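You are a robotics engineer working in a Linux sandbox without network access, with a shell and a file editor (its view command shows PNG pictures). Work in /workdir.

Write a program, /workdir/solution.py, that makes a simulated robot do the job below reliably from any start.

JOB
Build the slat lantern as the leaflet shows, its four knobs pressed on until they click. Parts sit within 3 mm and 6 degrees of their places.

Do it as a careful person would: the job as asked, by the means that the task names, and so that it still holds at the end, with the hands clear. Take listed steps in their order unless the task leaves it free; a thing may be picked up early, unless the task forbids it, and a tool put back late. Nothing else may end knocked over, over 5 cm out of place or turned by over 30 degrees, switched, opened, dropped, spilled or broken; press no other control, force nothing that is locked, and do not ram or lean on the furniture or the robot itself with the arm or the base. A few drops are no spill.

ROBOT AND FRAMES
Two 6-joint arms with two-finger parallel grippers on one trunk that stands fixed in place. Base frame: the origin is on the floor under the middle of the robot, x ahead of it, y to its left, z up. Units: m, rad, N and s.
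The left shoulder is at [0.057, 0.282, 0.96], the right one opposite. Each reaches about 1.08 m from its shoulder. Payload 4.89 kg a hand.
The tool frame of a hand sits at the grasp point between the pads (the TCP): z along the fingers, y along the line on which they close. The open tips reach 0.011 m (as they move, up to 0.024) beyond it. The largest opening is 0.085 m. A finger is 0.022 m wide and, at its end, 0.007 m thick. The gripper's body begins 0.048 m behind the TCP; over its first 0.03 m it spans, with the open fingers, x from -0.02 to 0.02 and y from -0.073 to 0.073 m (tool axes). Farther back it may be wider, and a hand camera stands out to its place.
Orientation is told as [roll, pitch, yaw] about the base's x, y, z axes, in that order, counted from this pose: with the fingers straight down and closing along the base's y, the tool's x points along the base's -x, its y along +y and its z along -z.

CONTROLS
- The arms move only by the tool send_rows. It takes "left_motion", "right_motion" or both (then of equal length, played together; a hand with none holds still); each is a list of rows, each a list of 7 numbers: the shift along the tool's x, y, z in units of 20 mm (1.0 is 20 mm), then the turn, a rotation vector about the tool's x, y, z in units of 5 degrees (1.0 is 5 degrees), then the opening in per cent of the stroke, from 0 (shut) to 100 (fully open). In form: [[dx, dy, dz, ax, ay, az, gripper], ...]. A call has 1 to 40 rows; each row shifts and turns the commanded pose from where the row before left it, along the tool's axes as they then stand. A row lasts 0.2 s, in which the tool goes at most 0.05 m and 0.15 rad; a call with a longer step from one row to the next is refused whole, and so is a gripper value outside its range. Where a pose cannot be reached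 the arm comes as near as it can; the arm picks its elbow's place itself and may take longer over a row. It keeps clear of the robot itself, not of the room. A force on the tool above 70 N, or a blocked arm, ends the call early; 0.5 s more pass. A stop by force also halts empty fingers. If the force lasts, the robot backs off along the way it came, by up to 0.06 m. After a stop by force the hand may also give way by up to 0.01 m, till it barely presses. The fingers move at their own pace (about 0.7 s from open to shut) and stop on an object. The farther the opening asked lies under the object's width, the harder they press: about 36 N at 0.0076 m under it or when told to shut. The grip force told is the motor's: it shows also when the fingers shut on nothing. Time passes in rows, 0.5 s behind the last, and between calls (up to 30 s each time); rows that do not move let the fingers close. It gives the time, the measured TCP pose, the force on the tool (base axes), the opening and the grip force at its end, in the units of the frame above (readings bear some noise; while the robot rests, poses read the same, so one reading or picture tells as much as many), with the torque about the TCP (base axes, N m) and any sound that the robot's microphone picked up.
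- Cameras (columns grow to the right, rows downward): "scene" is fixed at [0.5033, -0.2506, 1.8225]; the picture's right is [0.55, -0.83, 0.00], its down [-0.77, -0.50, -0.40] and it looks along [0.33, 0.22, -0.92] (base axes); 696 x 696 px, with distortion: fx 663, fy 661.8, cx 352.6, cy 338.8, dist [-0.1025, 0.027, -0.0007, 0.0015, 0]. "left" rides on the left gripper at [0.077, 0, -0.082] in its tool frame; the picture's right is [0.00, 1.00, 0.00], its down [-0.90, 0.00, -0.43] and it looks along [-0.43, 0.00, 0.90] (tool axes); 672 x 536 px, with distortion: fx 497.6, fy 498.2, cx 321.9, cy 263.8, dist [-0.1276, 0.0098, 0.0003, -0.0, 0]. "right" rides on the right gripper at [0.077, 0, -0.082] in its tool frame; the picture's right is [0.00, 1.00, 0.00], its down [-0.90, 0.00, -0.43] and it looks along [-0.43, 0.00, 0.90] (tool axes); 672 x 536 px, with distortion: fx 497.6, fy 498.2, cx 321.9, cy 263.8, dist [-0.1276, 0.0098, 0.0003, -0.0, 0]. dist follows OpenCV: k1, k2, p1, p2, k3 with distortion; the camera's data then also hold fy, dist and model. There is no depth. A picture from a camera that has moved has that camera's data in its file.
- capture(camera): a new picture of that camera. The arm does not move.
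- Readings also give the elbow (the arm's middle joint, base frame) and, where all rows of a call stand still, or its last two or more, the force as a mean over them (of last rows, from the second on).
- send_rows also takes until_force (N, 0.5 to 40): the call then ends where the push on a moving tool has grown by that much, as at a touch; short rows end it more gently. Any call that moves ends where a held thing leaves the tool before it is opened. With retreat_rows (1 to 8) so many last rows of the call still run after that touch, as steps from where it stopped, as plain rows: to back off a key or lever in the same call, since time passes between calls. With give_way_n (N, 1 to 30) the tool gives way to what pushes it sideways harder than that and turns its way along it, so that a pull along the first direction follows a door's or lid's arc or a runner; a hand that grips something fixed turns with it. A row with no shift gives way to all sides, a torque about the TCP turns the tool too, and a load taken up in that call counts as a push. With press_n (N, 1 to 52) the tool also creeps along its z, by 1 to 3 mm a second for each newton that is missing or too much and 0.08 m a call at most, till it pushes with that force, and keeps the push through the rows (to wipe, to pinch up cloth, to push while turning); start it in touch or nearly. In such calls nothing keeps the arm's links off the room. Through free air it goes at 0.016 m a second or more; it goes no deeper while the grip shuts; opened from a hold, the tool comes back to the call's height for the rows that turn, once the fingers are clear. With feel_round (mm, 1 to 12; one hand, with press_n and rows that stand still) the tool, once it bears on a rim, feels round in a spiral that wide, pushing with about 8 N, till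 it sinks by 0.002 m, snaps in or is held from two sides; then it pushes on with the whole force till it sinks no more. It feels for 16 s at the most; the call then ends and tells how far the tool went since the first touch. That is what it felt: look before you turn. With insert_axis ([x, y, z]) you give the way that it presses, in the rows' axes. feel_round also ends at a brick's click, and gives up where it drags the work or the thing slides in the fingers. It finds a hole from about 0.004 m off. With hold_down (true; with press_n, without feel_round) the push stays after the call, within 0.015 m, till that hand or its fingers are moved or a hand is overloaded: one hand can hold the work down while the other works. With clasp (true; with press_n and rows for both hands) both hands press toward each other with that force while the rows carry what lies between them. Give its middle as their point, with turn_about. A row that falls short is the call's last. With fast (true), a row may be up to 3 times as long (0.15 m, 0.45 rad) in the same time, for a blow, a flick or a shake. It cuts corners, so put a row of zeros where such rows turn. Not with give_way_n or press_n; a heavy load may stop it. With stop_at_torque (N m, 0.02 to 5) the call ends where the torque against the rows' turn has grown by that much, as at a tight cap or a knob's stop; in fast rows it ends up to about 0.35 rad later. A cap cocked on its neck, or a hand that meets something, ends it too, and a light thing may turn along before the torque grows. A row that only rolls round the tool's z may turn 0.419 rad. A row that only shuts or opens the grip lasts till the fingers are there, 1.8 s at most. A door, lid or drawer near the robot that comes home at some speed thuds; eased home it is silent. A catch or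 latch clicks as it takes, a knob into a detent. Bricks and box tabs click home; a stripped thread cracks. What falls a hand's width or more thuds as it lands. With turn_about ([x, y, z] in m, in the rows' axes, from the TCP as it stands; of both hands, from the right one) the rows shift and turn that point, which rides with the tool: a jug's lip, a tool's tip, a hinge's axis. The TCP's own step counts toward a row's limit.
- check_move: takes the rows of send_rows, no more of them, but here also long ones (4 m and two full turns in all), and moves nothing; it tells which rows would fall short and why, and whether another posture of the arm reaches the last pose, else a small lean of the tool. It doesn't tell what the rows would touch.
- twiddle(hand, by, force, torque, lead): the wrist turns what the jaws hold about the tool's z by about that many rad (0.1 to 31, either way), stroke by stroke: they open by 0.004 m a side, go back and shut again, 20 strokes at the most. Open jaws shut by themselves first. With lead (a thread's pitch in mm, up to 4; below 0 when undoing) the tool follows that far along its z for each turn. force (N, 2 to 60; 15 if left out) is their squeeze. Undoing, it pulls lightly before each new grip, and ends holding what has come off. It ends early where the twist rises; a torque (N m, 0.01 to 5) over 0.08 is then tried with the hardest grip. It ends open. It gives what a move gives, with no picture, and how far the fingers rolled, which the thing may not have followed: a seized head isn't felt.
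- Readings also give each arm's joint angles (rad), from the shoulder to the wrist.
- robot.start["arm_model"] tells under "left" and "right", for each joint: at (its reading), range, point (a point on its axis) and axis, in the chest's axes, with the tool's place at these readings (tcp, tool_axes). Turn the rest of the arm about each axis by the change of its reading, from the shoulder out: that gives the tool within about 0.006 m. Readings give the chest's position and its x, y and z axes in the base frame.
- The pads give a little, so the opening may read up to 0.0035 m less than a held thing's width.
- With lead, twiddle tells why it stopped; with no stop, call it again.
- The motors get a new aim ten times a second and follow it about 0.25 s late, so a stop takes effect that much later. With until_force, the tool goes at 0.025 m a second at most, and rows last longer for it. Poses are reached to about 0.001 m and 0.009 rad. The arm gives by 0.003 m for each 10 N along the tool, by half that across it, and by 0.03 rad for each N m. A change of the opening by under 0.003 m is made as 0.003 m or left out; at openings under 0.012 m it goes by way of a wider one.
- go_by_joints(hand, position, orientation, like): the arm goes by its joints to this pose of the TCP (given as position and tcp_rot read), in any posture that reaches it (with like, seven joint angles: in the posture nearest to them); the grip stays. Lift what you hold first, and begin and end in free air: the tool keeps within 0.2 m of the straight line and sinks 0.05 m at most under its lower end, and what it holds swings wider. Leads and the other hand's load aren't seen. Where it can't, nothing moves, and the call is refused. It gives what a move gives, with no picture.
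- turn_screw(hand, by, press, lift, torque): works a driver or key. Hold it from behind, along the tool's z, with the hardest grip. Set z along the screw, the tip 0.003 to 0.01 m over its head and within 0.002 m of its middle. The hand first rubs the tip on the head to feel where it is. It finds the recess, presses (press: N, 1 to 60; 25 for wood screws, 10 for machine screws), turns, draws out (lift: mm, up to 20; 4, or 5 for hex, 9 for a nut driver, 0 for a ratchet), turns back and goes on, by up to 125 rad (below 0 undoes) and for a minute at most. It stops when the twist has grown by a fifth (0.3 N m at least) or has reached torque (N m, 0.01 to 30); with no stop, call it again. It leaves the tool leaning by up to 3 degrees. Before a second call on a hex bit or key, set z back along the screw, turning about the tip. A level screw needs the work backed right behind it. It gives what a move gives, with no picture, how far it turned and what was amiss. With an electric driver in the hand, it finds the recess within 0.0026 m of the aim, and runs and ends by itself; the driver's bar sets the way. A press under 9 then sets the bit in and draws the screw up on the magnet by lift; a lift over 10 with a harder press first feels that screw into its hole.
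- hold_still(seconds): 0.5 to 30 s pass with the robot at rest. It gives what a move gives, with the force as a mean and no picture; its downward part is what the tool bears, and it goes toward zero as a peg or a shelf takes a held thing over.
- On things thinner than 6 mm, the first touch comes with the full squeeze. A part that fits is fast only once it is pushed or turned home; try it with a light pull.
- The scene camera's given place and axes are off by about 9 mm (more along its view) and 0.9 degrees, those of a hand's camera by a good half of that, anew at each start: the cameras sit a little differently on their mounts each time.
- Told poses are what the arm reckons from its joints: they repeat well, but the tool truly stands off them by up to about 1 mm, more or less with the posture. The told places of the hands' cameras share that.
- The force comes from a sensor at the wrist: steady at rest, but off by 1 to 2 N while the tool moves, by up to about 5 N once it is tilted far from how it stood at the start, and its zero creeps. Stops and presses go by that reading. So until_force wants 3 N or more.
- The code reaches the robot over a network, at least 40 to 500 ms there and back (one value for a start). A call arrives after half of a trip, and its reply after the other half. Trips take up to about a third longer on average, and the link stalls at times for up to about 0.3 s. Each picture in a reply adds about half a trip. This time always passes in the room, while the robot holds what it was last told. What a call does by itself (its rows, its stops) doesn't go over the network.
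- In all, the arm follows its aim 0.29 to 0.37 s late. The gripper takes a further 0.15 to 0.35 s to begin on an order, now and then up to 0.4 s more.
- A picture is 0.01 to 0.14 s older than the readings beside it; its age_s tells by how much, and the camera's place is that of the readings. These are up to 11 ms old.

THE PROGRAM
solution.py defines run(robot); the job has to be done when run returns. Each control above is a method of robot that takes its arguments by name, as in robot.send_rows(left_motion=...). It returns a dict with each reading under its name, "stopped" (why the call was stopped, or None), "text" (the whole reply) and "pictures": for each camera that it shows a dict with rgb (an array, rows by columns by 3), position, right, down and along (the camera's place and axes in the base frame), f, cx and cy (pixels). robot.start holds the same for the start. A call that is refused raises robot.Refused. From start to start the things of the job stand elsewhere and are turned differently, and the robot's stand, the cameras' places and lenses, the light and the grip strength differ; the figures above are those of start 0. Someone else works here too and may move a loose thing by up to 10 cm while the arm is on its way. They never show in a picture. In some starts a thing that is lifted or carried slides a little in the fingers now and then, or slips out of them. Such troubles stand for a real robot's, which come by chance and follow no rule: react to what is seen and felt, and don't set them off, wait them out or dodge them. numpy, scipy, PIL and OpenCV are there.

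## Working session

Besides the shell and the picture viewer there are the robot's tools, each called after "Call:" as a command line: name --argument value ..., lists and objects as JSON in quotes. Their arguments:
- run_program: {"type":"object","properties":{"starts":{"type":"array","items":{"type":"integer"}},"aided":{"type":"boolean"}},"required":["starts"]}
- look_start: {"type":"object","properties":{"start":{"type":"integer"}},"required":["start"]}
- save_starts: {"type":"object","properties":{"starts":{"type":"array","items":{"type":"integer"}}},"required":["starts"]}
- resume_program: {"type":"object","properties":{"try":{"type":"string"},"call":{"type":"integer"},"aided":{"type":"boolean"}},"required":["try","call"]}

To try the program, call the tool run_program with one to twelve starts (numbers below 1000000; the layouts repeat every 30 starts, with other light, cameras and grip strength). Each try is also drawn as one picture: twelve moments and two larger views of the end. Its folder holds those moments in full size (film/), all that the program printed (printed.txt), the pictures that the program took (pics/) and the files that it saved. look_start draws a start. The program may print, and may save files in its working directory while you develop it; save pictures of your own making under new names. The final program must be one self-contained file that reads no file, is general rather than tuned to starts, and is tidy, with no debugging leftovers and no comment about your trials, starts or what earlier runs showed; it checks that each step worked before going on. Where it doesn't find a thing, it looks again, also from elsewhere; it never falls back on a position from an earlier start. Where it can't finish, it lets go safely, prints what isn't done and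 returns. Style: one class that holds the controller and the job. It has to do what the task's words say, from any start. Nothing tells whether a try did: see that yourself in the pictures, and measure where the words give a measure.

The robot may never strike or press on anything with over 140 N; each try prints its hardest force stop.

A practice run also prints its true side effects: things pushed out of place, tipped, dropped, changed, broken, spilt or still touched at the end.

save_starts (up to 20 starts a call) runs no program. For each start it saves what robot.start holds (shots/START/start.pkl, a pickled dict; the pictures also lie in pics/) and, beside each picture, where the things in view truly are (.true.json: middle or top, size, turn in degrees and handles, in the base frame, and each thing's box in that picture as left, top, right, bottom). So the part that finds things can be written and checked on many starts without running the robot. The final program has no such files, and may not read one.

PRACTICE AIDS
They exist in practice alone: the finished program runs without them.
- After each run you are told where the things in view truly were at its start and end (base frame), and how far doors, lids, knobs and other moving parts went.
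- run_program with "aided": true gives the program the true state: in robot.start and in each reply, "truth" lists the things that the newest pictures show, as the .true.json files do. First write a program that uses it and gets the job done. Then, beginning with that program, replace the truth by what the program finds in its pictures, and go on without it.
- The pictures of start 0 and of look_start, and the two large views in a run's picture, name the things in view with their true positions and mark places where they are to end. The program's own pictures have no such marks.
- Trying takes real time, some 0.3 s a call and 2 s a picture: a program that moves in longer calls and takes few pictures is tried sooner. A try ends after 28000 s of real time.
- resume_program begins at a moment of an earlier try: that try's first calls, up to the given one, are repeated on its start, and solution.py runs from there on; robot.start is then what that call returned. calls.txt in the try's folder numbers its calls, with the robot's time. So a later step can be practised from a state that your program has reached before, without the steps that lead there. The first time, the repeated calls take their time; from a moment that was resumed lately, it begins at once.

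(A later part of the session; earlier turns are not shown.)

```bash
cd /workdir/dev; cat p5_arm.py
```

```text
# ---------------------------------------------------------------- reach, clearance and routes

STROKE = 0.085
UPPER_ARM, FOREARM = 0.425, 0.392
WRIST_OFFSET, WRIST_LINK, WRIST_TO_TCP = 0.134, 0.1, 0.242
STRETCH = 0.8           # the most that a plan may ask between the shoulder and the forearm's end
ROLL_LIMIT = 2.8        # of the last joint
TILT_LIMIT = 63 * DEG   # of the tool, from straight down
CROSSING = 0.24         # how far a hand may go over to the other arm's side
ROOMY = 30 * MM         # more clearance than this is of no use
DOWN = np.diag([-1.0, 1, -1, 1])


def new_arm(name, side):
    return Record(name=name, side=side, shoulder=np.array([0.06, 0.42 * side, 0.96]),
                  rest=shift(0.54, 0.42 * side, 1.12) @ DOWN, mount=Record(pose=CAMERA_MOUNT),
                  opening=STROKE, load=None, pinch=None, grip=None)


def pointing(yaw, tilt):
    """A tool that points down, leaning by tilt toward the heading yaw; its camera is on the rear side."""
    return turn(Z, yaw) @ turn(Y, -tilt) @ DOWN


def posture(arm, tools):
    """How an arm stands at each of these tool poses."""
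    along = tools[:, :3, 2]
    wrist = tools[:, :3, 3] - WRIST_TO_TCP * along - arm.shoulder
    pan = np.arctan2(wrist[:, 1], wrist[:, 0]) + arm.side * np.arcsin(np.minimum(WRIST_OFFSET / norm(wrist[:, :2]), 1))
    out = np.c_[np.cos(pan), np.sin(pan), 0 * pan]
    back = unit(np.cross(np.cross(Z, out), along))
    bend = wrist + WRIST_LINK * back
    end = out * (bend * out).sum(1, keepdims=True) + bend * Z
    stretch = norm(end)
    cosine = (UPPER_ARM ** 2 + stretch ** 2 - FOREARM ** 2) / (2 * UPPER_ARM * stretch)
    pitch = np.arcsin(end[:, 2] / stretch) + np.arccos(np.clip(cosine, -1, 1))
    elbow = UPPER_ARM * (out * np.cos(pitch)[:, None] + Z * np.sin(pitch)[:, None])
    links = [(elbow + share * (end - elbow), 0.05) for share in np.arange(0, 0.9, 0.125)]
    links += [(end, 0.06), ((end + bend) / 2, 0.05), (bend, 0.06), ((bend + wrist) / 2, 0.05), (wrist, 0.06)]
    links += [(wrist + length * along, 0.044) for length in (0.05, 0.085, 0.12)]
    return Record(out=out, back=back, stretch=stretch,
                  roll=np.arctan2((np.cross(back, tools[:, :3, 0]) * along).sum(1), (back * tools[:, :3, 0]).sum(1)),
                  centres=np.stack([centre for centre, _ in links], 1) + arm.shoulder,
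                  radii=np.array([r for _, r in links]))


def within_reach(arm, tools, limit=STRETCH):
    """These poses, each drawn toward the shoulder as far as its reach demands."""
    tools = np.array(tools)
    for _ in range(4):
        state = posture(arm, tools)
        tools[:, :3, 3] -= np.maximum(state.stretch - limit, 0)[:, None] * state.out
    return tools


def hand_balls(arm, width, load=None, grip=None):
    """Balls that fill a hand, its camera and what it holds, in the tool frame."""
    balls = [gripper_shape(round(width, 3)).balls, carried_balls(CAMERA_MOUNT, CAMERA),
             carried_balls(arm.mount.pose, CAMERA)]
    return np.vstack(balls + ([carried_balls(inv(grip), load.shape)] if load else []))


def gap(solids, centres, radii):
    """The least distance between balls and solids, up to ROOMY."""
    if not len(solids.half):
        return ROOMY
    lo, hi = (centres - radii[:, None]).min(0), (centres + radii[:, None]).max(0)
    size = (np.abs(solids.pose[:, :3, :3]) @ solids.half[:, :, None])[:, :, 0] + ROOMY
    near = ((solids.pose[:, :3, 3] + size > lo) & (solids.pose[:, :3, 3] - size < hi)).all(1)
    nearby = Record(pose=solids.pose[near], half=solids.half[near], round=solids.round[near])
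    return (distances(nearby, centres) - radii).min(initial=ROOMY)


def clearance(arm, tools, balls, solids):
    """For each tool pose, the gap between the arm with its hand and the solids."""
    tools = np.array(tools)
    state = posture(arm, tools)
    apart = distances(solids, state.centres.reshape(-1, 3)).reshape(-1, *state.centres.shape[:2])
    links = (apart - state.radii).min((0, 2), initial=ROOMY)
    return np.minimum(links, [gap(solids, centres, balls[:, 3]) for centres in apply(tools, balls[:, :3])])


def between(start, goal, share):
    return start @ screw(share * twist_of(inv(start) @ goal))


def sweep(arm, start, goal):
    """Poses along the line between two, turning the way that the last joint allows."""
    rolls = posture(arm, np.array([start, goal])).roll
    count = 2 + int(max(norm(spot(goal) - spot(start)) / 0.012, max(np.ptp(rolls), angle_between(start, goal)) / 0.08))
    tools = np.linspace(start, goal, count)
    along = tools[:, :3, 2] = unit(tools[:, :3, 2])
    back, roll = posture(arm, tools).back, np.linspace(*rolls, count)[:, None]
    tools[:, :3, 0] = back * np.cos(roll) + np.cross(along, back) * np.sin(roll)
    tools[:, :3, 1] = np.cross(along, tools[:, :3, 0])
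    return tools


def paced(tools, gaps):
    """One pose for each row along a leg of a route: slow at its ends and where it is tight."""
    lengths = norm(np.diff(tools[:, :3, 3], axis=0))
    angles = np.array([angle_between(a, b) for a, b in zip(tools, tools[1:])])
    swept = lengths + 0.12 * angles
    to_end = np.minimum(swept.cumsum(), swept[::-1].cumsum()[::-1])
    step = np.minimum(0.01 + 1.5 * np.maximum(np.minimum(gaps[1:], gaps[:-1]), 0), 0.006 + 0.7 * to_end)
    times = np.r_[0, np.max([swept / step, lengths / 0.045, angles / 0.135], 0).cumsum()]
    places = np.interp(np.linspace(0, times[-1], int(np.ceil(times[-1])) + 1)[1:], times, np.arange(len(tools)))
    return [between(tools[int(p)], tools[min(int(p) + 1, len(tools) - 1)], p % 1) for p in places]


def route(arm, start, goal, balls, solids, least):
    """Row poses of a short, roomy way from start to goal, with at least this much clearance, or None."""
    limit = max(STRETCH, *posture(arm, np.array([start, goal])).stretch)
    least = min(least, clearance(arm, [start, goal], balls, solids).min() - MM)
    best, lowest = None, np.inf
    for height in (None, *(max(start[2, 3], goal[2, 3]) + np.array([0, 0.025, 0.05, 0.08, 0.12, 0.17, 0.23]))):
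        corners = [start, goal]
        if height is not None:
            corners[1:1] = within_reach(arm, [raised(end, height - end[2, 3]) for end in corners], limit)
        legs = [within_reach(arm, sweep(arm, a, b), limit)
                for a, b in zip(corners, corners[1:]) if not np.allclose(a, b)]
        cost = 0.012 * sum(len(leg) for leg in legs)
        if cost >= lowest:
            break
        gaps = [clearance(arm, leg, balls, solids) for leg in legs]
        cost += sum((0.4 * (1 - g / ROOMY) ** 3).sum() for g in gaps)
        if cost < lowest and all(g.min() > least for g in gaps):
            best, lowest = [pose for leg, g in zip(legs, gaps) for pose in paced(leg, g)], cost
    return best


# ---------------------------------------------------------------- grips

HOVER = 12 * MM         # of a carried part over the mouth of its seat
BACK_OFF = 70 * MM      # of an empty hand from its grip


def pinch(width, opening, height, tilt, yaw=0, along=0, depth=8, rest=UPRIGHT, snug=False):
    """A grip whose fingertips end at this height over the part's origin (mm and degrees), for a part that rests so.

    A snug grip is a last resort, in which the fingers may graze a neighbour.
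    """
    pads = shift(along * MM, 0, (height + depth * (np.cos(tilt * DEG) + np.sin(abs(tilt) * DEG))) * MM)
    pose = inv(rest) @ turn(Z, yaw * DEG) @ pads @ pointing(0, tilt * DEG) @ shift(z=depth * MM - tip_reach(width * MM))
    return Record(pose=pose, width=width * MM, opening=opening * MM, cost=abs(tilt) / 40 + 2 * snug,
                  room=(-1 if snug else 2.5) * MM)


TILTS = 0, 10, 20, 30, 40
GRIPS = {
    "fingertips": [pinch(0, 0, 0, tilt) for tilt in TILTS],
    "base": [pinch(0, 0, 25, tilt, depth=5) for tilt in TILTS],
    "rack": [pinch(56, 74, 10, tilt, along=along) for tilt in TILTS for along in (-62, 0)],
    "dish": [pinch(52, 70, 7, tilt) for tilt in TILTS],
    "candle": [pinch(38, 58, 42, tilt) for tilt in TILTS],
    "knob": [pinch(22, 38, 4, tilt) for tilt in TILTS],
    "frame": [pinch(16, 40, 35, tilt) for tilt in TILTS],
    "post": [pinch(24, 40, 85, tilt, yaw) for tilt in TILTS for yaw in (0, 90, 180, 270)],
    "slat": [pinch(6, 14, 22, tilt, along=-8) for tilt in TILTS[:3]],
}
SLANTS = 30, 40, 50, 60, 75, 90, -40, -50, -60, -75, -90     # grips that suit a part both lying and standing
FALLEN_GRIPS = {
    "dish": [pinch(52, 70, 3, tilt, rest=rest) for tilt in SLANTS for rest in (UPRIGHT, UPSIDE_DOWN["dish"])],
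    "candle": [pinch(38, 58, 34, tilt) for tilt in SLANTS],
    "knob": [*[pinch(22, 38, 6.5, tilt, depth=3) for tilt in SLANTS],
             *[pinch(23.5, 36, 4, tilt, yaw, rest=shift(-MM) @ LYING["knob"])
               for tilt in (0, 15, 30, 45) for yaw in (90, 270)],
             *[pinch(26, 42, 3, tilt, yaw + askew, rest=shift(-MM) @ LYING["knob"])
               for tilt in (40, 55) for yaw in range(0, 360, 90) for askew in (-28, 28)]],
    "post": [pinch(24, 40, height, tilt, yaw, depth=4)
             for tilt in SLANTS for height in (80, 50) for yaw in (0, 90, 180, 270)],
    "slat": [*[pinch(6, 18, 16, tilt, along=-30 * np.sign(tilt)) for tilt in (0, 30, 40, 50, -40, -50, -60)],
             pinch(6, 18, 24, 0, along=-34),
             *[pinch(39, 50, 1.6, 0, along=along, rest=LYING["slat"]) for along in (-34, 34)],
             *[pinch(39, 54, 1.6 - abs(tilt) / 50, tilt, along=-20 * np.sign(tilt), rest=LYING["slat"])
               for tilt in (0, 15, -15, 30, 40, -40, -50, -60)]],
}
SNUG_GRIPS = {
    "slat": [pinch(6, 12.5, height, tilt, along=-8, snug=True) for tilt in TILTS[:3] for height in (28, 32)],
    "post": [pinch(24, 31, height, 90, yaw, depth=4, snug=True)
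             for height in (20, 60, 100) for yaw in (0, 90, 180, 270)],
}


def grips_for(part, snug=True):
    grips = FALLEN_GRIPS.get(family(part), []) if fallen(part) else GRIPS[family(part)]
    return grips + snug * SNUG_GRIPS.get(family(part), [])


def same_poses(part, pose):
    """The poses in which a part can be gripped just as in this one."""
    count = {"post": 1, "slat": 2, "frame": 2, "rack": 2}.get(family(part), 24)
    poses = [pose @ turn(Z, k * 2 * np.pi / count) for k in range(count)]
    return np.array(poses + [flipped(part, pose) for pose in poses if family(part) == "slat" and fallen(part)])


def strain(arm, tools):
    """How awkward each tool pose is for an arm; infinite if it is out of reach."""
    state = posture(arm, tools)
    cost = 20 * np.maximum(state.stretch - 0.76, 0) + 0.1 * np.abs(state.roll)
    within = (state.stretch <= STRETCH) & (np.abs(state.roll) <= ROLL_LIMIT) & (-tools[:, 2, 2] > np.cos(TILT_LIMIT))
    crossed = (-arm.side * np.c_[tools[:, 1, 3], state.centres[:, :, 1]]).max(1)
    return np.where(within & (crossed < CROSSING), cost, np.inf)


def overreach(arm, tools, easy):
    return 10 * max(0, posture(arm, tools).stretch.max() - easy)


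def easiest(arm, grip, poses, lift, floor, solids, limit=np.inf):
    """Of these poses of a part, the one where an arm best takes or leaves it: (cost, index) or None.

    The open hand comes and goes along its fingers; the loaded one moves straight up or down by lift.
    """
    tools = poses @ grip.pose
    costs = np.maximum(strain(arm, tools), strain(arm, raised(tools, lift)))
    empty, shut = hand_balls(arm, grip.opening), hand_balls(arm, grip.width)
    best = None
    for index in np.argsort(costs):
        tool = tools[index]
        if costs[index] >= limit:
            break
        if min(clearance(arm, [tool], balls, floor)[0] for balls in (empty, shut)) < 1.5 * MM:
            continue
        way_in = within_reach(arm, [tool @ shift(z=-share * BACK_OFF) for share in (0, 0.25, 0.5, 1)])
        room = clearance(arm, way_in, empty, solids).min()
        if room > grip.room:
            way_up = [raised(tool, share * lift) for share in (0, 0.33, 0.67, 1)]
            room = min(room, *clearance(arm, way_up, shut, solids))
        cost = costs[index] + 2 * max(0, 1 - room / (14 * MM)) ** 2
        if room > grip.room and cost < limit:
            best, limit = (cost, index), cost
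    return best


def nudges(part, solids, table):
    """Free moves of a part, drawn under the fingertips or pushed by them.

    Each tells where the fingertips begin, their stroke, how far the part goes, and the room that it gains.
    """
    centres, radii = apply(part.pose, part.shape.balls[:, :3]), part.shape.balls[:, 3]
    middle = centres[part.shape.ball_paints == part.shape.paints[0]].mean(0)
    top = (centres[:, 2] + radii)[norm((centres - middle)[:, :2]) < radii + 6 * MM].max(initial=middle[2])
    low = (middle[2] + (centres[:, 2] - radii).min()) / 2 + 1.5 * MM
    lengthwise = np.r_[np.linalg.svd((centres - middle)[:, :2])[2][0], 0]

    def room(offset):
        to_edge = apply(inv(table.pose), centres + offset)[:, 0]
        return np.minimum(np.min([*distances(solids, centres + offset), to_edge], 0) - radii, ROOMY)

    for yaw in range(0, 360, 30):
        way = apply(turn(Z, yaw * DEG), lengthwise)
        behind = middle - (((middle - centres) @ way + radii).max() + 16 * MM) * way
        for length in range(9, 118, 9):
            offset = length * MM * way
            if room(offset).min() < min(room(0).min(), 0) - 2.5 * MM:
                break
            gain = room(offset).mean() - room(0).mean()
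            if length in (18, 36, 72, 117) and part.name not in ROUND:
                yield Record(drawn=True, point=np.r_[middle[:2], top], stroke=offset, offset=offset, gain=gain / 2)
            if length in (18, 36) and yaw % 90 == 0:
                yield Record(drawn=False, point=np.r_[behind[:2], low], stroke=offset + 7 * MM * way,
                             offset=offset, gain=gain)
```

```bash
cd /workdir/dev; sed -n 1,500p p6_job.py
```

```text
# ---------------------------------------------------------------- the controller and the job

ROW_UNITS = np.repeat([20 * MM, 5 * DEG], 3)
TOUCH = 4.0             # N
STANDPOINTS = (0.66, 1.15), (0.74, 1.08), (0.6, 1.22)    # x and z of a hand that looks over the table
SEARCH = [(0, 0)] * 2 + [apply(turn(Z, k * 60 * DEG), r * MM * X)[:2] for r in (0.8, 1.7) for k in (0, 3, 1, 4, 2, 5)]
# How a part may have slid in the fingers: its drop (mm), the play in drop and pitch (degrees), and the play sideways.
SMALL_SLIPS = [(0, 1, 0), (0, 6, 0), (0, 6, 3)]
ALL_SLIPS = SMALL_SLIPS + [(drop, 6, 3) for drop in (10, 20, 30)]
ON_TABLE, IN_SEAT = (6, 6, 0.7, 0.1, 0.1, 3), (1, 1, 0.3, 0.3, 0.3, 2)      # spreads for fitting
PAD_PLANE = np.array([1, 0, 1, 0, 1, 0])    # the ways in which a part can sit askew between the pads


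def seat(title, pose, depth, on=None, guides=(), fall=0.0):
    """A place for a part: pose() tells it, the part goes in by depth, and the guides border it."""
    return Record(title=title, pose=pose, depth=depth, on=on, guides=guides, fall=fall)


def trail(thing, offset):
    """Copies of a thing along a slide."""
    return [Record(shape=thing.shape, pose=shift(*share * offset) @ thing.pose) for share in np.linspace(0, 1, 6)]


class LanternBuilder:
    """Finds the parts, makes room, and puts the lantern together. Troubles are raised as RuntimeError."""

    def __init__(self, robot):
        self.robot = robot
        self.left, self.right = self.arms = new_arm("left", 1), new_arm("right", -1)
        self.table = self.base = None
        self.things = []
        self.drawn = dict.fromkeys(STOCK, np.zeros(3))
        self.left_to_do = ["dish", "candle", *["corner post", "door post"] * 2,
                           *[f"{paint} slat" for paint in LAYERS] * 3, "frame", *["knob", "knob's click"] * 4]
        self.nudged, self.missed = [], []
        self.vain_searches = 0
        self.clicked = self.slipped = False
        self.read(robot.start)

    # ------------------------------------------------------------ what is known

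    def other(self, arm):
        return self.left if arm is self.right else self.right

    def arm_near(self, thing):
        return self.left if thing.pose[1, 3] > 0 else self.right

    def named(self, name):
        return [thing for thing in self.things if thing.name == name]

    def without(self, *left_out):
        return [thing for thing in self.things if not any(thing is other for other in left_out)]

    def group_of(self, thing):
        """What a thing stands on, or the thing itself, followed by all that moves with it."""
        root = thing.on or thing
        return [root, *[other for other in self.things if other.on is root]]

    def obstacles(self, *left_out):
        return solids_of([*self.without(*left_out), *filter(None, [self.table])])

    # ------------------------------------------------------------ moving

    def read(self, reply):
        self.reply = reply
        self.clicked = self.clicked or "snap" in reply.get("heard", "")
        for arm in self.arms:
            rotation = Rotation.from_euler("xyz", reply[f"{arm.name}_tcp_rot"])
            arm.tool = screw(np.r_[reply[f"{arm.name}_position"], rotation.as_rotvec()]) @ DOWN
            arm.width = reply[f"{arm.name}_grip_width"]
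            if arm.load:
                arm.load.pose = arm.tool @ inv(arm.grip)

    def send(self, arm, tools, **options):
        """Plays one row for each tool pose. Tells whether a touch ended them."""
        poses, opening = [arm.tool, *tools], 0.0 if arm.load else float(100 * arm.opening / STROKE)
        rows = [[*map(float, twist_of(inv(a) @ b) / ROW_UNITS), opening] for a, b in zip(poses, poses[1:])]
        for first in range(0, len(rows), 40):
            try:
                self.read(self.robot.send_rows(**{f"{arm.name}_motion": rows[first:first + 40]}, **options))
            except self.robot.Refused as refusal:
                raise RuntimeError(f"a move was refused: {refusal}") from None
            stopped, part = self.reply["stopped"] or "", arm.load
            if part and (arm.width < 0.5 * arm.pinch.width or "left the tool" in stopped):
                self.slipped = True
                self.let_go(arm, part.pose, None)
                raise RuntimeError(f"the {part.name} has slipped out of the fingers")
            if stopped and "until_force" in options:
                return True
            if stopped:
                raise RuntimeError(f"the {arm.name} arm {stopped}")
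        return False

    def glide(self, arm, goal, step=0.012, force=None):
        """Goes straight to a pose, or till the push grows by force. Tells whether it did grow."""
        count = 1 + int(max(norm(spot(goal) - spot(arm.tool)) / step, angle_between(goal, arm.tool) / 0.05))
        tools = [between(arm.tool, goal, k / count) for k in range(1, count + 1)]
        tools = within_reach(arm, tools + [goal], STRETCH + 0.008)
        return self.send(arm, tools, **({"until_force": force} if force else {}))

    def steer(self, arm, goal, point):
        """Brings the tool to a pose close by, till this point of the tool's frame is just in its place."""
        for _ in range(4):
            miss = apply(goal, point) - apply(arm.tool, point)
            if angle_between(goal, arm.tool) > 0.7 * DEG or norm(miss) > 1.5 * MM:
                self.glide(arm, goal, 0.005)
            elif norm(miss[:2]) > 0.3 * MM:
                self.glide(arm, shift(*0.6 * miss) @ arm.tool)

    def travel(self, arm, goal):
        """Goes round all that is known to a pose, with the other arm out of the way."""
        other = self.other(arm)
        if goal is not arm.rest and norm(spot(other.tool) - spot(other.rest)) > 0.02:
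            self.travel(other, other.rest)
        widths = {arm.width} if arm.load else {round(arm.width, 2), round(arm.opening, 2)}
        balls = np.vstack([hand_balls(arm, width, arm.load, arm.grip) for width in widths])
        solids = self.obstacles(arm.load)
        for least, stops in itertools.product((6 * MM, 2 * MM), ([arm.tool, goal], [arm.tool, arm.rest, goal])):
            legs = [route(arm, a, b, balls, solids, least) for a, b in zip(stops, stops[1:])]
            if None not in legs:
                break
        else:
            raise RuntimeError(f"the {arm.name} arm has no free way")
        self.send(arm, [*itertools.chain(*legs), goal, goal])
        if norm(spot(arm.tool) - spot(goal)) > 0.015:
            raise RuntimeError(f"the {arm.name} arm fell short")

    def set_opening(self, arm, opening):
        arm.opening = opening
        self.send(arm, [arm.tool])

    def back_off(self, arm):
        self.glide(arm, arm.tool @ shift(z=-BACK_OFF))

    def persist(self, step, failure):
        """Repeats a step till it tells that it is done. After repeated trouble, all is looked over first."""
        troubles = []
        for _ in range(14):
            try:
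                if len(troubles) > 1:
                    self.review()
                if step():
                    return
            except RuntimeError as trouble:
                troubles.append(str(trouble))
                if self.left.load or self.right.load or troubles.count(str(trouble)) > 3:
                    raise
                print(trouble)
        raise RuntimeError(failure)

    # ------------------------------------------------------------ looking

    def look(self, arm):
        return make_view(self.robot.capture(camera=arm.name)["pictures"][arm.name], arm.tool, arm.width, arm.mount)

    def peer(self, arm, point, distance, aside=0.0):
        """Looks at a point from about this far beyond the fingers, and from as far aside as there is room."""
        yaw = np.arctan2(*(point - arm.shoulder)[1::-1]) + aside
        balls, solids = hand_balls(arm, arm.opening), self.obstacles()
        for swing in (0, 30, -30, 60, -60, 90, -90):
            aims = [shift(*point) @ pointing(yaw + swing * DEG, tilt * DEG) for tilt in TILTS]
            tools = np.array([aim @ shift(-0.015, 0, -distance - extra) for extra in (0, 0.05, 0.1) for aim in aims])
            tools = np.concatenate([tools, within_reach(arm, tools[-2:], 0.76)[::-1]])
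            usable = (strain(arm, tools) < 0.8) & (clearance(arm, tools, balls, solids) > 0.02)
            if usable.any():
                self.travel(arm, tools[usable.argmax()])
                break
        return self.look(arm)

    @staticmethod
    def refit(thing, views, others, spread):
        """Moves a thing to where the views show it, close to where it was thought to be. Gives its support, or 0."""
        best, merit = None, 0.5
        sure = 1 if thing.name == "slat rack" else 0.6      # its slots repeat, so that the colours have to tell
        for scale in (0, 1, 2.2) if thing.name in ("base", *STOCK) else (0, 1):
            trial = altered(thing)
            support = settle(trial, views, others, np.multiply(spread, max(scale, 1)), rough=scale > 0)
            if support > merit and (support > sure or likeness(trial, views, others)[0] > 0.3):
                best, merit = trial.pose, support + 0.05
            if merit > (0.68 if scale else 0.8):
                break
        if best is None:
            return 0
        thing.pose = best
        return merit - 0.05

    def refresh(self, thing, views):
        """Fits a thing together with all that it moves with. Tells whether it was seen."""
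        group = self.group_of(thing)
        for last in (False, True):
            whole = Record(name=group[0].name, shape=merged(group), pose=group[0].pose)
            support = self.refit(whole, views, self.without(*group), ON_TABLE)
            if last or support > 0.85 or whole.name != "slat rack" or not self.read_leans(group, views):
                break
        self.shift_group(group, whole.pose)
        return support > 0

    def read_leans(self, group, views):
        """Fits the slat rack by itself, and then its slats, which lean once knocked. Tells whether any leans anew."""
        bare, pivot, anew = altered(group[0]), shift(z=5 * MM), False
        self.refit(bare, views, self.without(group[0]), ON_TABLE)
        self.shift_group(group, bare.pose)
        for slat in itertools.filterfalse(fallen, group[1:]):
            turns = [0, *(np.array([0, 11, -11]) * DEG - np.arcsin(slat.pose[2, 1]))]
            options = [new_thing(slat.name, slat.pose @ pivot @ turn(X, angle) @ inv(pivot)) for angle in turns]
            present, *supports = [settle(option, views, self.without(slat), IN_SEAT, False) for option in options]
            if max(supports) > max(present + 0.15, 0.7):
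                slat.pose, anew = options[1 + np.argmax(supports)].pose, True
        return anew

    @staticmethod
    def shift_group(group, pose):
        change = screw(twist_of(pose @ inv(group[0].pose)))
        for thing in group:
            thing.pose = change @ thing.pose

    def refine(self, part, views):
        """Fits one part within the play of its seat."""
        return self.refit(part, views, self.without(part), IN_SEAT) > 0

    def fit_load(self, arm, views, slips, needed):
        """Finds how the part sits in the fingers, near one of these slips. Tells whether that is clear enough."""
        part, others, tool = arm.load, self.without(arm.load), views[0].tool
        if part.name == "frame":    # its round handle can also roll between the pads
            before = tool @ inv(arm.grip)
            pivot, rolling, pitching = before @ shift(z=HANDLE), 1.5, 1
        else:
            before = tool @ inv(arm.pinch.pose @ screw(twist_of(inv(arm.pinch.pose) @ arm.grip) * PAD_PLANE))
            pivot = shift(*apply(tool, 0.01 * Z)) @ turn(Z, np.arctan2(-tool[0, 1], tool[1, 1]))
            rolling, pitching = 0, 0.1 if part.name == "knob" else 1
        best, merit = None, needed
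        for drop, size, aside in slips:
            trial = new_thing(part.name, raised(before, -drop * MM))
            play = np.array([aside, 0, size, size * rolling, size * pitching, 0])
            for share in (1, 0.4, 0.15) if size > 1 else ():
                align(job_for(trial, views, play * share, pivot), others)
            job, = fit([job_for(trial, views, np.where(play > 0, play, 0.6), pivot)], others, spans=(3, 2, 1.5))
            rating = job.support - 0.02 * (size - 1 + aside) - 0.002 * drop
            if rating > merit and job.seen > 5:
                best, merit = trial.pose, rating
                if job.support > 0.8:
                    break
        if best is not None:
            arm.grip = inv(best) @ tool
            part.pose = arm.tool @ inv(arm.grip)
        return best is not None

    def check_load(self, arm, view):
        """Finds how the carried part sits in the fingers; if in doubt, also against another background."""
        views = [focused(view, arm.load)]
        if not self.fit_load(arm, views, SMALL_SLIPS, 0.6):
            self.glide(arm, raised(arm.tool, 0.05))
            views.append(altered(focused(self.look(arm), arm.load), tool=view.tool, gripper=view.gripper))
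            if not self.fit_load(arm, views, ALL_SLIPS, 0.4):
                raise RuntimeError(f"the {arm.load.name} can't be made out in the fingers")

    def overview(self, standpoint=0):
        """Pictures of the whole table."""
        views, (x, height) = [], STANDPOINTS[standpoint % len(STANDPOINTS)]
        for arm, ys in ((self.left, (0.45, 0.15)), (self.right, (-0.12, -0.38))):
            arm.opening = STROKE
            for y in ys:
                self.travel(arm, shift(x, y, height) @ DOWN)
                views.append(self.look(arm))
        return views

    def survey(self):
        """Finds the cameras on their mounts, the table, and all that stands on it."""
        views = self.overview()
        for arm in self.arms:
            if calibrate([view for view in views if view.mount is arm.mount]) < 0.7:
                raise RuntimeError(f"the {arm.name} camera doesn't show its fingers")
        wanted = ["leaflet", "slat rack", "base", "frame", "post rack", "dish", "candle"] + ["knob"] * 4
        for standpoint in range(len(STANDPOINTS)):
            views = self.overview(standpoint) if standpoint else views
            self.table = self.table or find_table(views)
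            for name in list(wanted) if self.table else ():
                thing = find(name, views, self.things, top_of(self.table), rests=KINDS[name].rests[:1])
                stock = stock_of(thing, views, self.things) if thing else []
                if thing and len(stock) == len(blanks_in(name, UPRIGHT)):
                    self.things += [thing, *stock]
                    wanted.remove(name)
            if not wanted:
                break
        else:
            raise RuntimeError("not found: " + ", ".join(wanted))
        self.base, = self.named("base")
        posts = self.group_of(self.named("post rack")[0])[1:]
        for pair in (posts[:2], posts[2:]):
            self.read_grooves(self.right, pair)

    def read_grooves(self, arm, posts):
        """Looks closely at posts in their rack, till it is clear which way their grooves face."""
        arm.opening, views = 0.04, []
        for aside in (0, 50, -50, 0):
            tops = np.mean([spot(post.pose) for post in posts], 0) + POST_TOP * Z
            views.append(self.peer(arm, tops, 0.09, aside * DEG))
            if not self.refresh(posts[0], views):
                self.seek(arm, posts[0].on)
                views = []
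                continue
            for post in posts:
                settle_turned(post, views, self.without(post), (1, 1, 0.3, 0.3, 0.3, 3))
            if all([turn_by_grooves(post, views, self.without(post)) for post in posts]):
                return

    def glances(self, arm, places):
        """Views from three sides of each of these places, and last of the whole table, each with the region shown."""
        arm.opening, swing = STROKE, (0, 33, -33)[self.vain_searches % 3]
        for place in places:
            point = np.r_[place[:2], max(TABLE_TOP, place[2] - 0.05)]
            views = [self.peer(arm, point, 0.22, (swing + aside) * DEG) for aside in (-65, 0, 65)]
            yield views, (np.maximum(place[:2] - 0.18, top_of(self.table)[0]), place[:2] + 0.18)
        yield self.overview(self.vain_searches), top_of(self.table)
        self.vain_searches += 1

    def seek(self, arm, thing):
        """Finds a thing again that isn't where it was thought to be: with what it stood on, or else by itself."""
        root, before = thing.on or thing, spot(thing.pose)
        if root is self.base or root.name in STOCK:
            print(f"looking for the {root.name}")
            group = self.group_of(root)
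            known = [other for other in self.without(*group) if not fallen(other)]
            rests = [(moved_to(root.pose, (0, 0, 0)), -35, 35)]
            for views, region in self.glances(arm, [spot(root.pose)]):
                found = find(root.name, views, known, region, form=merged(group), rests=rests)
                if found:
                    self.shift_group(group, found.pose)
                    break
            else:
                raise RuntimeError(f"the {root.name} is not to be found")
            if thing is root or norm(spot(thing.pose) - before) > 4 * MM:
                return
        self.locate(arm, thing, [Record(seat=self.seat_under(thing), way=UPRIGHT)] if thing.on else [])

    def locate(self, arm, part, options=()):
        """Finds a part that may have fallen. If it is in the seat of one of these options, gives that option."""
        print(f"looking for the {part.name}")
        hints = [option.seat.pose() @ option.way for option in options]
        here = np.r_[spot(part.pose)[:2], TABLE_TOP]
        places = sorted(map(spot, hints), key=lambda place: norm((place - here)[:2]))
        if not places or norm((places[0] - here)[:2]) > 0.06:
            places.insert(0, here)
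        last, part.pose, part.on, part.lost = part.pose, moved_to(part.pose, places[0]), None, True
        for views, region in self.glances(arm, places):
            pose = find_anyhow(part, views, self.without(part), region, [*hints, last])
            if pose is not None:
                break
        else:
            raise RuntimeError(f"the {part.name} is not to be found")
        part.pose, part.lost = pose, False
        for rack in self.named("slat rack"):
            if norm((spot(rack.pose) - here)[:2]) < 0.22:
                self.refresh(rack, views)
        for option, hint in zip(options, hints):
            if norm((spot(pose) - spot(hint)) * (1, 1, 0.6)) < 2.5 * MM and pose[:3, 2] @ hint[:3, 2] > np.cos(3 * DEG):
                part.on = option.seat.on
                return option
        for slot in self.rack_places(part, [UPRIGHT]) if family(part) == "slat" and not fallen(part) else ():
            if norm(spot(pose) - spot(slot.pose())) < 4 * MM:
                part.on = slot.on
        return None

    def review(self, *left_out):
        """Checks that all on the table is where it was thought to be."""
        views = self.overview()
        loose = [thing for thing in self.without(*left_out) if not thing.on and thing.name != "leaflet"]
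        for thing in [thing for thing in loose if not self.refresh(thing, views)]:
            self.seek(self.arm_near(thing), thing)

    # ------------------------------------------------------------ planning

    def surroundings(self, part, support):
        """The solids that a hand may come close to at a part, and all the others."""
        floor, sunk = [self.table, *filter(None, [support])], 0
        if not part.on:
            balls = carried_balls(part.pose, part.shape)
            foot = (balls[:, 2] - balls[:, 3]).min()
            floor += [thing for thing in self.without(part, support) if top_height(thing) < foot + 3 * MM]
            sunk = np.clip(gap(solids_of(floor), balls[:, :3], balls[:, 3]) - 0.2 * MM, -3 * MM, 0)
        return (solids_of([Record(shape=thing.shape, pose=raised(thing.pose, sunk)) for thing in floor]),
                solids_of(self.without(part, *floor)))

    def plan(self, part, seats):
        """The easiest way to bring a part to one of these seats, or None."""
        if not seats:
            return None
        starts = same_poses(part, part.pose)
        ends = np.concatenate([raised(same_poses(part, s.pose()), s.fall) for s in seats])
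        here, there = self.surroundings(part, part.on), self.surroundings(part, seats[0].on)
        snug = not part.on or any(lean(thing.pose) > 4 * DEG for thing in self.group_of(part))
        missed = [old for old in self.missed if norm(old.point - spot(part.pose)) < 4 * MM]
        lift, descent = self.depth_of(part) + HOVER, self.entry(part, seats[0]) - seats[0].fall
        best, limit = None, np.inf
        for grip, arm in itertools.product(grips_for(part, snug), self.arms):
            if any(old.grip is grip and old.arm is arm for old in missed):
                continue
            start = easiest(arm, grip, starts, lift, *here, limit - grip.cost)
            end = start and easiest(arm, grip, ends, descent, *there, limit - grip.cost - start[0])
            if end:
                limit = grip.cost + start[0] + end[0]
                which, way = divmod(end[1], len(starts))
                best = Record(cost=limit, arm=arm, grip=grip, seat=seats[which], way=same_poses(part, UPRIGHT)[way],
                              start=inv(part.pose) @ starts[start[1]], point=spot(part.pose))
        return best

    @staticmethod
    def depth_of(part):
        """How deep a part sits in its rack."""
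        return {"post": TENON, "slat": 10 * MM}.get(family(part), 0)

    @staticmethod
    def entry(part, place):
        """How high over its seat a part begins to go straight down; a slat begins above the pins."""
        return place.depth + (PIN + 6 * MM if family(part) == "slat" else HOVER)

    def spare_places(self, part, keep_off=(), rest=UPRIGHT):
        """Free seats on the table where a part can wait: easy ones for the left and the right arm in turn."""
        lo, hi = top_of(self.table)
        xs, ys = np.arange(lo[0] + 0.05, 0.9, 0.02), np.arange(lo[1] + 0.15, hi[1] - 0.1, 0.02)
        points = lattice(xs, ys, [TABLE_TOP + 0.01])
        size = norm(apply(rest, part.shape.balls[:, :3])[:, :2]).max()
        room = distances(solids_of([*self.without(part), *keep_off]), points).min(0) - size
        common = 0.5 * norm(points - spot(part.pose)) + np.where(room < 0.035, np.inf, 5 * np.maximum(0.08 - room, 0))
        tools = np.array([shift(*point) @ DOWN for point in points])
        costs = [common + 3 * np.maximum(posture(arm, tools).stretch - 0.7, 0) for arm in self.arms]
        poses = []
        for cost in costs * 4:
            if np.isfinite(cost.min()):
                point = points[cost.argmin()]
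                poses.append(shift(*point[:2], TABLE_TOP) @ rest)
                cost[norm(points - point) < 0.05] = np.inf
        return [seat("a spare place", pose.copy, 0) for pose in poses]

    def rack_places(self, part, rests):
        """The free seats in the rack of a post or slat."""
        rack, *others = self.group_of(self.named(f"{family(part)} rack")[0])
        places = [place @ rest for place in STOCK[rack.name][1] for rest in rests
                  if all(other is part or norm(spot(other.pose) - spot(rack.pose @ place)) > 0.015 for other in others)]
        return [seat("its rack", lambda place=place: rack.pose @ place, self.depth_of(part), rack) for place in places]

    # ------------------------------------------------------------ taking and placing

    def reach_for(self, arm, thing, grip, start):
        """Brings the open fingers round a thing. Tells whether it was where it was thought to be."""
        arm.opening = grip.opening
        expected = thing.pose
        self.travel(arm, within_reach(arm, [thing.pose @ start @ grip.pose @ shift(z=-BACK_OFF)])[0])
        for stage, distance in enumerate((25 * MM, 0, 0)):
            views = [self.look(arm)]
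            if not self.refresh(thing, views) or thing.on and not self.refine(thing, views):
                self.glide(arm, raised(arm.tool, BACK_OFF if stage else 0))
                self.seek(arm, thing)
                return False
            moved = norm(spot(thing.pose) - spot(expected)) + 0.1 * angle_between(thing.pose, expected)
            if moved > (6 * MM if stage else 16 * MM):
                self.glide(arm, arm.tool @ shift(z=-BACK_OFF if stage else 0))
                return False
            expected = thing.pose
            goal = thing.pose @ start @ grip.pose @ shift(z=-distance)
            if stage == 0:
                self.glide(arm, goal @ shift(z=-0.02))
            if self.glide(arm, goal, 0.005, force=TOUCH + 2 if stage < 2 else None):
                self.back_off(arm)
                raise RuntimeError(f"the fingers met something on the way to the {thing.name}")
        return True

    def shut_on(self, arm, part, grip):
        self.set_opening(arm, 0)
        if abs(arm.width - grip.width) > 4 * MM:
            self.set_opening(arm, grip.opening)
            self.back_off(arm)
            raise RuntimeError(f"the fingers missed the {part.name}")

    def take(self, way, part):
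        """Lifts a part. Tells whether it was in its place. If it slides in the fingers, it is put down again."""
        arm = way.arm
        if not self.reach_for(arm, part, way.grip, way.start):
            return False
        self.shut_on(arm, part, way.grip)
        lift, pose = self.depth_of(part) + HOVER, part.pose
        arm.load, arm.pinch, arm.grip, part.on = part, way.grip, inv(pose @ way.start) @ arm.tool, None
        self.glide(arm, raised(arm.tool, lift), 0.006)
        seen = self.fit_load(arm, [focused(self.look(arm), part)], SMALL_SLIPS, 0.47)
        slid, turned = norm(spot(arm.grip) - spot(way.grip.pose)), angle_between(arm.grip, way.grip.pose)
        if seen and slid < 5 * MM and turned < 5 * DEG:
            return True
        self.glide(arm, raised(arm.tool, -lift), 0.003, TOUCH)
        self.let_go(arm, pose, None)
        self.slipped = True
        raise RuntimeError(f"the {part.name} has slid in the fingers")

    def let_go(self, arm, pose, support):
        part, arm.load = arm.load, None
        part.pose, part.on = pose, support
        self.set_opening(arm, arm.pinch.opening)
        self.back_off(arm)
```

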